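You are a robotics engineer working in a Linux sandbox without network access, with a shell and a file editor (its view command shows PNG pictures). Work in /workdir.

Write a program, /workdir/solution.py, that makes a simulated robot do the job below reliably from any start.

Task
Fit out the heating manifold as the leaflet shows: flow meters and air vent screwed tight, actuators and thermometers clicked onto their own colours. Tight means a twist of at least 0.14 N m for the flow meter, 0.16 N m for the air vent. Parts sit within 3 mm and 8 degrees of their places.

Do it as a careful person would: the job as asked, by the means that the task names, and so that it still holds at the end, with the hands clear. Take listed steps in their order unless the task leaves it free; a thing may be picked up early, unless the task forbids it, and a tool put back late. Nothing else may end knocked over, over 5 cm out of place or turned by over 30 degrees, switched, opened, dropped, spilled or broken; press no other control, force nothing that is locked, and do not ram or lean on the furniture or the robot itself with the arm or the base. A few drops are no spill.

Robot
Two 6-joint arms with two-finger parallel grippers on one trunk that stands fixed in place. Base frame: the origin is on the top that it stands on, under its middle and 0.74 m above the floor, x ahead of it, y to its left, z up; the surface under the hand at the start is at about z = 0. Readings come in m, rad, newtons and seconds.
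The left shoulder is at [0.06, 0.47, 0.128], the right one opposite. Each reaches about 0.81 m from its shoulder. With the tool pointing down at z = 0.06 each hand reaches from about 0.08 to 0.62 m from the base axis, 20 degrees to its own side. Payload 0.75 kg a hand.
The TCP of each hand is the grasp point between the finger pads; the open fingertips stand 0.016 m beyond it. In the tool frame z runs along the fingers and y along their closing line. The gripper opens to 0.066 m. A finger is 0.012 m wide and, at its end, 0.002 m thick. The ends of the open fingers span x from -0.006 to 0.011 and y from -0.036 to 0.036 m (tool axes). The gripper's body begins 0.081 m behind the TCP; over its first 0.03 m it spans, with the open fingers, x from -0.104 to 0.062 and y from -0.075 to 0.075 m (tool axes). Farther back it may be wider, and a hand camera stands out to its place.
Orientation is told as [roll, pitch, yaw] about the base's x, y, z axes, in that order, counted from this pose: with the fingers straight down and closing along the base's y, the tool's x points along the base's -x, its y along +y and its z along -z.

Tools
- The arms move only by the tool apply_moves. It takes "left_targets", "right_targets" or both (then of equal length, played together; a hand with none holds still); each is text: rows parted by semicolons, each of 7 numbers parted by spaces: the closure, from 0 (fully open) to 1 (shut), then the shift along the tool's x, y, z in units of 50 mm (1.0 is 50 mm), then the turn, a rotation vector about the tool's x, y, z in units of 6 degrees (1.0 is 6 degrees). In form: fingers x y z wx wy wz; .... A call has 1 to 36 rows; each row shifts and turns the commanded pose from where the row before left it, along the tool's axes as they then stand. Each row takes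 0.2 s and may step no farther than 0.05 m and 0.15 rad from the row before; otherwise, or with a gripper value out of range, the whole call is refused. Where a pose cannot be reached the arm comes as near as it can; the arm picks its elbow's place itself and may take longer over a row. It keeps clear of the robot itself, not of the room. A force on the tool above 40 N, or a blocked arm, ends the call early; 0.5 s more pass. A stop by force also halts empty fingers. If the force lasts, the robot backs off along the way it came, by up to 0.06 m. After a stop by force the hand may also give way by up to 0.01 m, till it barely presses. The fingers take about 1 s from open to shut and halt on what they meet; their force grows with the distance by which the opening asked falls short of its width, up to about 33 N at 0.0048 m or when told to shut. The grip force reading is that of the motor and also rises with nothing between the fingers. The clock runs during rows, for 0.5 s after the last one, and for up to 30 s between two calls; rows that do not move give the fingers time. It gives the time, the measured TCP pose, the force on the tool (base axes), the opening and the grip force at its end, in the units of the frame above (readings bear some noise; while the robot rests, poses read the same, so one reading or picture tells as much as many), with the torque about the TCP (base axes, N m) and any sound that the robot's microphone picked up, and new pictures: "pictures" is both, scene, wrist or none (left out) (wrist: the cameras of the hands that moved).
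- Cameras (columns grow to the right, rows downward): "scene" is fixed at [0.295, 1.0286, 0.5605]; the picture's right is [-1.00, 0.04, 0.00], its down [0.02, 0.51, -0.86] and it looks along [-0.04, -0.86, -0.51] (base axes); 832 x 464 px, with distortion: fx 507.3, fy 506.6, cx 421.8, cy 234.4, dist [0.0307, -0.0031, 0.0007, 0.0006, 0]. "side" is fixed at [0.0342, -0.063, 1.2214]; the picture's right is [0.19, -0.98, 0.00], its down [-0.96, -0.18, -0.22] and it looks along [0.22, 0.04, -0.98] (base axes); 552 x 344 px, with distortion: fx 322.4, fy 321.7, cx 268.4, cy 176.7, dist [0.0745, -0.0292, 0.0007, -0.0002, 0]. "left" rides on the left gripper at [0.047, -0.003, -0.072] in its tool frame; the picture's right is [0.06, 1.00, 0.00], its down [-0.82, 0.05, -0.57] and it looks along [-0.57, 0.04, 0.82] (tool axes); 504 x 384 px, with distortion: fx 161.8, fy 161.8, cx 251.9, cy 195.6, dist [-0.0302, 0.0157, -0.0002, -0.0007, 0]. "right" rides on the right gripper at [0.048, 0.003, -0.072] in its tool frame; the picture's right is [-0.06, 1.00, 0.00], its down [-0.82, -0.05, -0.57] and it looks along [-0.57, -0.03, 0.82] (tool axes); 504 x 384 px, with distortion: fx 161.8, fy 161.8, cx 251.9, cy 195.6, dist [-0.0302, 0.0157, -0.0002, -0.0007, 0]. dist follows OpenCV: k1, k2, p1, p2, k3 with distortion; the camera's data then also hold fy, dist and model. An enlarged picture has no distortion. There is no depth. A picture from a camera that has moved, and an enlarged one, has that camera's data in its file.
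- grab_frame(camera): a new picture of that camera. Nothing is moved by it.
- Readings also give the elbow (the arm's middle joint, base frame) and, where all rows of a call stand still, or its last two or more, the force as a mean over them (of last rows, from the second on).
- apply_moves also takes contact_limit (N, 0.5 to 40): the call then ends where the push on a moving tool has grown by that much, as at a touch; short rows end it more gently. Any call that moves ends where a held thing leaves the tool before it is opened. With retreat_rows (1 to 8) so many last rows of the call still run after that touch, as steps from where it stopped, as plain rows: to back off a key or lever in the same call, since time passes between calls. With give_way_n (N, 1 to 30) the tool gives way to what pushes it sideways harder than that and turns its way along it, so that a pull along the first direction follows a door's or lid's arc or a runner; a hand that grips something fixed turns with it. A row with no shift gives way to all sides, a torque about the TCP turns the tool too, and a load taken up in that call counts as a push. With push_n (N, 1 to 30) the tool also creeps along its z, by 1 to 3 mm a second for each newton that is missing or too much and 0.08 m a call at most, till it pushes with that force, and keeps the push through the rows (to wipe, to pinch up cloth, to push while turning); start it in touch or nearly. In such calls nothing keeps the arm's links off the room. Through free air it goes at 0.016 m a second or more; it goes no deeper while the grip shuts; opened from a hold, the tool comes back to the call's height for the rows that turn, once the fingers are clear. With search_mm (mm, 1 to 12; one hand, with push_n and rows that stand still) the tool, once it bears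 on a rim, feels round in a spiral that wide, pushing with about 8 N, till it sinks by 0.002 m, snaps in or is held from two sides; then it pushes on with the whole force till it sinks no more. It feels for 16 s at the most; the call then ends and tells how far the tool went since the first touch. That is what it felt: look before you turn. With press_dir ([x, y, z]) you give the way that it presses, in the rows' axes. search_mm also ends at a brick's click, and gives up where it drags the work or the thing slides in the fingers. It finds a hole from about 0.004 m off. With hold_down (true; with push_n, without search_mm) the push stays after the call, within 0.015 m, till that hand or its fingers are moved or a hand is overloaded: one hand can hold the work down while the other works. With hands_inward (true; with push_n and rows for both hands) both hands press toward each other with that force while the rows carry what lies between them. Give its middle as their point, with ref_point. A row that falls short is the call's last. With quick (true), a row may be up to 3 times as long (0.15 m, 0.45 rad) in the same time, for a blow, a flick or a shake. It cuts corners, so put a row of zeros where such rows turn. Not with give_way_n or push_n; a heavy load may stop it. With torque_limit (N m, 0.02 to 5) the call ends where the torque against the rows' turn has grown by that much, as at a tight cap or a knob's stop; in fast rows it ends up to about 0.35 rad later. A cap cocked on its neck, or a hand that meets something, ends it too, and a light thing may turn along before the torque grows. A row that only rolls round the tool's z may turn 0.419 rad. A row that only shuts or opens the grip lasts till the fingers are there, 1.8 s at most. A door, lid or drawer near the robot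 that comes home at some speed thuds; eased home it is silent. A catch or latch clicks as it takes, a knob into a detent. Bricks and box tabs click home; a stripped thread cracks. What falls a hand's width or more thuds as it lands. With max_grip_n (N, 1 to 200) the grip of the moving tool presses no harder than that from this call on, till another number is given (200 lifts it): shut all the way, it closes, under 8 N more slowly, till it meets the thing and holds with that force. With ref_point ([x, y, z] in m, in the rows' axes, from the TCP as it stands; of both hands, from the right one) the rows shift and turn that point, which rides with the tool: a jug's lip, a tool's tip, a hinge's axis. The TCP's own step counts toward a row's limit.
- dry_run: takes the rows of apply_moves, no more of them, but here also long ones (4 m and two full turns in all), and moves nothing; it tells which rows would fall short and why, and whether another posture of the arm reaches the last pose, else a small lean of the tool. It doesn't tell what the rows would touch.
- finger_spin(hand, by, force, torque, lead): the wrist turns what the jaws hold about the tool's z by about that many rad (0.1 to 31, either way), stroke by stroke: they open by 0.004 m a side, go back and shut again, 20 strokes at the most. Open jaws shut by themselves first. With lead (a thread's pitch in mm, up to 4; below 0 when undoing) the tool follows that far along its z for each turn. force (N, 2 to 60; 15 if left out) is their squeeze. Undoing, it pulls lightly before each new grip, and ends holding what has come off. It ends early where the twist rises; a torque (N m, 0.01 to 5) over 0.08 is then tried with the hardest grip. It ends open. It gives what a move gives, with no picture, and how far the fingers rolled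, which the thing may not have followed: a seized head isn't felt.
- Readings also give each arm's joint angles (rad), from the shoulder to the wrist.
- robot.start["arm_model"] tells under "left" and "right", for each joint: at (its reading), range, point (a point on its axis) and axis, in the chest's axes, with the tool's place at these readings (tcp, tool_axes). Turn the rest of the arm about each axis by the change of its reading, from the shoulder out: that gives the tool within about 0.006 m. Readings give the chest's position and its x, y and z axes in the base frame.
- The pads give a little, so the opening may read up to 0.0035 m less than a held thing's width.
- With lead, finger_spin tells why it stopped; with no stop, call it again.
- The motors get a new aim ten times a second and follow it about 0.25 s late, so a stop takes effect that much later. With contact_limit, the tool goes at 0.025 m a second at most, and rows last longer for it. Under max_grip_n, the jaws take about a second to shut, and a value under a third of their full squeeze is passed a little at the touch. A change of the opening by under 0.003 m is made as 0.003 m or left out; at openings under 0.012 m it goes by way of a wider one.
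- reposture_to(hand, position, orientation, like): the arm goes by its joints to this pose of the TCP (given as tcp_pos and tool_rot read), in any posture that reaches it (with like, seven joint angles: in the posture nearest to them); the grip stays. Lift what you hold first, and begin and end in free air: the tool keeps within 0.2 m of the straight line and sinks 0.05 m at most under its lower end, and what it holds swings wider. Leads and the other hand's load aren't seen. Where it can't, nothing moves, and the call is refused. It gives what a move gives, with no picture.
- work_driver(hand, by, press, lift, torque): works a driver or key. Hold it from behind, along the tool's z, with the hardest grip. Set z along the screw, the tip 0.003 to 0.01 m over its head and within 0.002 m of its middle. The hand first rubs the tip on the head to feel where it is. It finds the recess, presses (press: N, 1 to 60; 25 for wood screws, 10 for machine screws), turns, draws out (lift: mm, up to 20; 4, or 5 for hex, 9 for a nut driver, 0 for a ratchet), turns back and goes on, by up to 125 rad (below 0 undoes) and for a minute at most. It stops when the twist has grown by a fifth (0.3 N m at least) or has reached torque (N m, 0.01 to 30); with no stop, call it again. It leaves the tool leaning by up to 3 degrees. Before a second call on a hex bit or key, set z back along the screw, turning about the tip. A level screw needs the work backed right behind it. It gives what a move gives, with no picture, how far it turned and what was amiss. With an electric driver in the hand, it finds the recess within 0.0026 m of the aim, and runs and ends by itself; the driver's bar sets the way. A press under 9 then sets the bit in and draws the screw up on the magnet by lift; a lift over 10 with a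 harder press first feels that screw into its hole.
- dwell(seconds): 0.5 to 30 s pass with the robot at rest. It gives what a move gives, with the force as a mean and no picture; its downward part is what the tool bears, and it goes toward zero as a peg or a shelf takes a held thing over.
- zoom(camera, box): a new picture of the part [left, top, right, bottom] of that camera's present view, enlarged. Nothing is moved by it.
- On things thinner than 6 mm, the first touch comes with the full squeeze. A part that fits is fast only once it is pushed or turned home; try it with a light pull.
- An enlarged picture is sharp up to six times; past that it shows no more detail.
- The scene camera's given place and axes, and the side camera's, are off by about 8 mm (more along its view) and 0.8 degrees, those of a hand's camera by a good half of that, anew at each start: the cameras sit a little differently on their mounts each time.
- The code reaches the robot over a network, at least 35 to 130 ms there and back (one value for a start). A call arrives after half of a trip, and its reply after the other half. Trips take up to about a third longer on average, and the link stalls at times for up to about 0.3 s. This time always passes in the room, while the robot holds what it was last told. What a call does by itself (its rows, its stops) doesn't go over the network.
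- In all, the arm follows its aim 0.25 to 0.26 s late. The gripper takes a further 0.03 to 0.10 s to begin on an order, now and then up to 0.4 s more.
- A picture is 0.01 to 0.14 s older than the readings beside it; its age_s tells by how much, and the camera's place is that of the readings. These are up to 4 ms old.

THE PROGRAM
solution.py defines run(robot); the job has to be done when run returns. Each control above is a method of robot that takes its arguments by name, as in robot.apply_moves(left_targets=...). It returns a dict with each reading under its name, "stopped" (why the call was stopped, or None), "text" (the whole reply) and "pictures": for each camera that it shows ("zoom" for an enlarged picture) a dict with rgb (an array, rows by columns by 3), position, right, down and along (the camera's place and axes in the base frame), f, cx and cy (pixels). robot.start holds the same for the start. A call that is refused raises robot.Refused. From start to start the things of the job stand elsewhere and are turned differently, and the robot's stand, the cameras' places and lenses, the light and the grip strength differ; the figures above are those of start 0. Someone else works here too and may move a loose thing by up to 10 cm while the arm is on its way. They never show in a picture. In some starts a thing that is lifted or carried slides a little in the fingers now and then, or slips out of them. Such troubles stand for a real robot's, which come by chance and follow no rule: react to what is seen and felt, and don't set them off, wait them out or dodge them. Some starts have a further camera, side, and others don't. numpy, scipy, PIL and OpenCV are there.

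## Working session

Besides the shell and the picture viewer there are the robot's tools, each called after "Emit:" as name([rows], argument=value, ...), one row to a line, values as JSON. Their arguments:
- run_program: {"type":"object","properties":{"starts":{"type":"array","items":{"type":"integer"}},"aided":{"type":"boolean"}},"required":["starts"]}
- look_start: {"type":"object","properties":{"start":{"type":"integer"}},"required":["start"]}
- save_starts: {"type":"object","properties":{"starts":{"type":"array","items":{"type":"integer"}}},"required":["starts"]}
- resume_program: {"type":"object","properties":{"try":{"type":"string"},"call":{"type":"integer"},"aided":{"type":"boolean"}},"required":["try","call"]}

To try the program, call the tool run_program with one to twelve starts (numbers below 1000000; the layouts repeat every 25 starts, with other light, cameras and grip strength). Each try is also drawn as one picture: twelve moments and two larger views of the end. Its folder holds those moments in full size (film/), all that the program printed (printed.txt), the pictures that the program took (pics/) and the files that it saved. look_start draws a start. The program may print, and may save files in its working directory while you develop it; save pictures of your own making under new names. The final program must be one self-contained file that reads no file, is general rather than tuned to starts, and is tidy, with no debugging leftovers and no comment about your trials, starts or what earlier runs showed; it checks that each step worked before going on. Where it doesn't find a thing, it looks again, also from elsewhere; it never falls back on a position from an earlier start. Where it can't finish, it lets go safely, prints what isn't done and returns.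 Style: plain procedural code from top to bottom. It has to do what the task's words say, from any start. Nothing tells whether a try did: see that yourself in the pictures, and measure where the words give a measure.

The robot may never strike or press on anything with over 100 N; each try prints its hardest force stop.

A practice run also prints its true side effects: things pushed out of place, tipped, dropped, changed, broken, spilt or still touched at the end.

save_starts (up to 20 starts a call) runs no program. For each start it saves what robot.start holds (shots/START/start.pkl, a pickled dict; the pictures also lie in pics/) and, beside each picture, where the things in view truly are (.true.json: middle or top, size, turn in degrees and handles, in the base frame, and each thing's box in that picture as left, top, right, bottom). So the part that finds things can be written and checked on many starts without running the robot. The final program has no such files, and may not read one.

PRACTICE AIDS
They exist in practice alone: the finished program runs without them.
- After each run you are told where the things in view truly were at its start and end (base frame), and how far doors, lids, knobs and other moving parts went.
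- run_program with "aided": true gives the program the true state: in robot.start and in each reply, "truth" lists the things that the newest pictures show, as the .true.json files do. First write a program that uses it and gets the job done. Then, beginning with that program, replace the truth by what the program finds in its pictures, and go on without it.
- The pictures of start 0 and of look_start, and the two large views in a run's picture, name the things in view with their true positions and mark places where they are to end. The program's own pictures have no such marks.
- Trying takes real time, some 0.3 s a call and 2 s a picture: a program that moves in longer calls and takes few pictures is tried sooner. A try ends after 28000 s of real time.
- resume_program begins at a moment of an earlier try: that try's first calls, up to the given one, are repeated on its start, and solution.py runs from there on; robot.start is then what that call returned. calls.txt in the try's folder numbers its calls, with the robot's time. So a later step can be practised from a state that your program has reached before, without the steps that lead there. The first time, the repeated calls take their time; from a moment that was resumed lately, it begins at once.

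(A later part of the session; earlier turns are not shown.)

View /tmp/a.png

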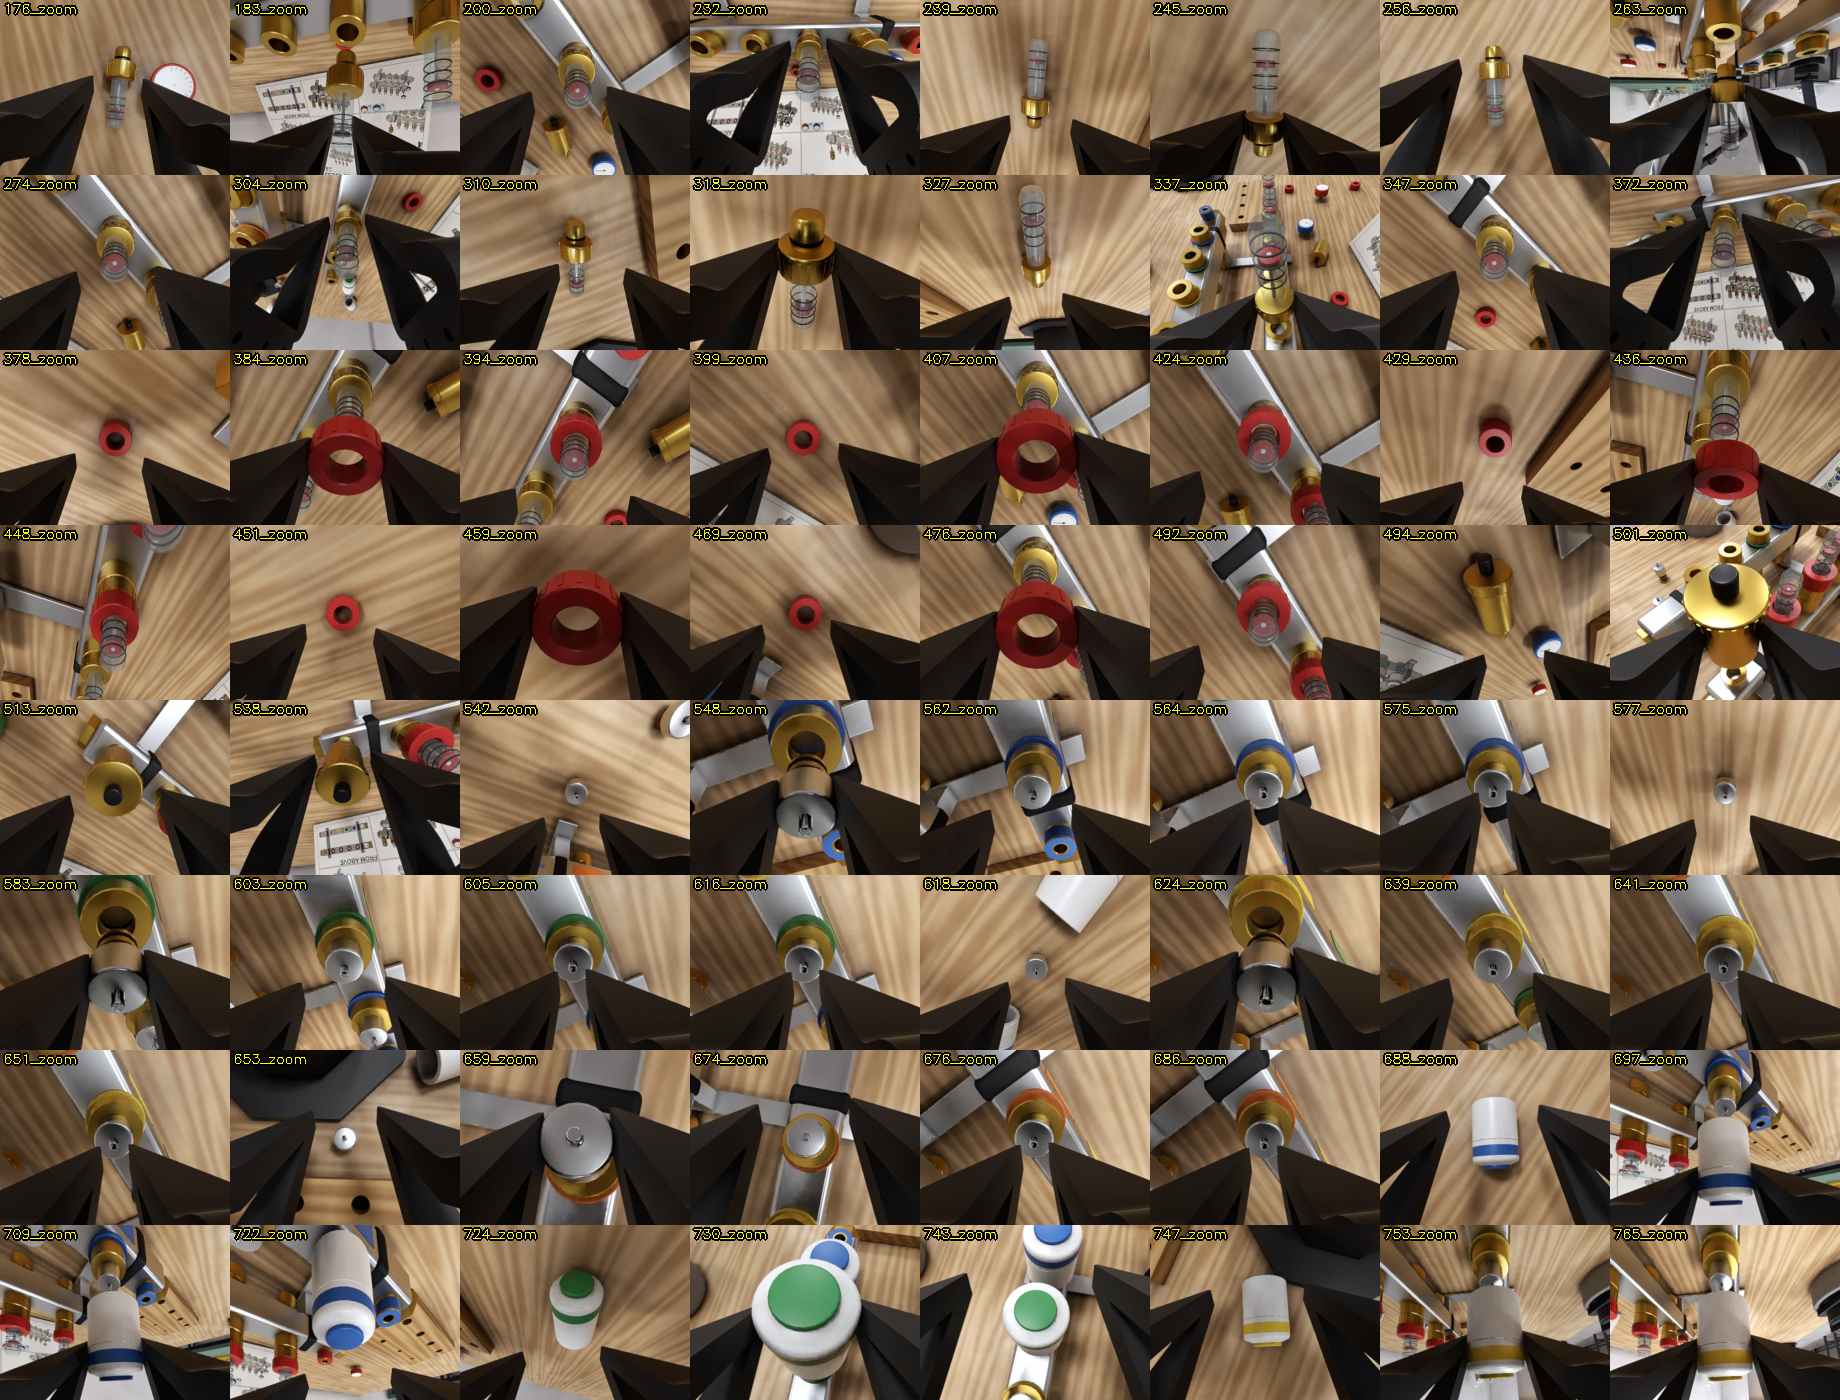

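```bash
cd /workdir && python3 -m py_compile solution.py && cmp solution.py runs/063_start167/solution.py && echo same-as-tested; grep -nE "open\(|imwrite|imread|pickle|truth|debug|TODO|trial|start [0-9]" solution.py; grep -n "^import\|^from" solution.py; for d in runs/063_*; do echo "== $d"; cut -c1-130 $d/printed.txt; done
```

```text
same-as-tested
7:from itertools import product
9:import cv2
10:import numpy as np
11:from scipy.ndimage import grey_dilation
12:from scipy.optimize import least_squares, linear_sum_assignment
13:from scipy.spatial.transform import Rotation
== runs/063_start156
Mishap with the flow meter: the arm was stopped on its way: stopped in row 12 (left hand): the held thing left the tool; the comma
Mishap with the orange actuator: the arm was stopped on its way: stopped in row 4 (right hand): the held thing left the tool; the 
The manifold is fitted out.
== runs/063_start157
Mishap with the flow meter: the hand does not get to its place.
The manifold is fitted out.
== runs/063_start158
Mishap with the flow meter: the part does not lie as it was thought to.
The manifold is fitted out.
== runs/063_start159
The manifold is fitted out.
== runs/063_start160
The manifold is fitted out.
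== runs/063_start161
Mishap with the collar: the part does not lie as it was thought to.
The manifold is fitted out.
== runs/063_start162
Mishap with the green actuator: the arm was stopped on its way: stopped in row 34 (right hand): the held thing left the tool; the 
The manifold is fitted out.
== runs/063_start163
Mishap with the collar: a straight move is out of reach.
Mishap with the air vent: the part does not lie as it was thought to.
Mishap with the valve insert: the part is not seen where it was.
Mishap with the valve insert: no grasp brings it to its place.
Mishap with the valve insert: no valve insert is found.
Mishap with the valve insert: no grasp brings it to its place.
Mishap with the valve insert: no grasp brings it to its place.
Mishap with the valve insert: the part is not seen where it was.
Mishap with the valve insert: no grasp brings it to its place.
Mishap with the valve insert: no grasp brings it to its place.
Mishap with the valve insert: the fingers do not find the part.
Mishap with the valve insert: no grasp brings it to its place.
Mishap with the red thermometer: no grasp brings it to its place.
Mishap with the red thermometer: no grasp brings it to its place.
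The manifold is fitted out.
== runs/063_start164
Mishap with the flow meter: the hand does not get to its place.
Mishap with the flow meter: the hand does not get to its place.
Mishap with the flow meter: no grasp brings it to its place.
Mishap with the blue actuator: the part is not seen where it was.
The manifold is fitted out.
== runs/063_start165
Mishap with the flow meter: the part does not lie as it was thought to.
Mishap with the collar: the part does not lie as it was thought to.
Mishap with the green actuator: the part is not in the fingers as it should be.
Mishap with the blue thermometer: the part is not seen where it was.
Mishap with the blue thermometer: the part does not lie as it was thought to.
The manifold is fitted out.
== runs/063_start166
Mishap with the flow meter: no grasp brings it to its place.
Mishap with the flow meter: no grasp brings it to its place.
Mishap with the flow meter: no grasp brings it to its place.
Mishap with the flow meter: no grasp brings it to its place.
Mishap with the flow meter: the hand does not get to its place.
The manifold is fitted out.
== runs/063_start167
Mishap with the flow meter: no grasp brings it to its place.
The manifold is fitted out.
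```

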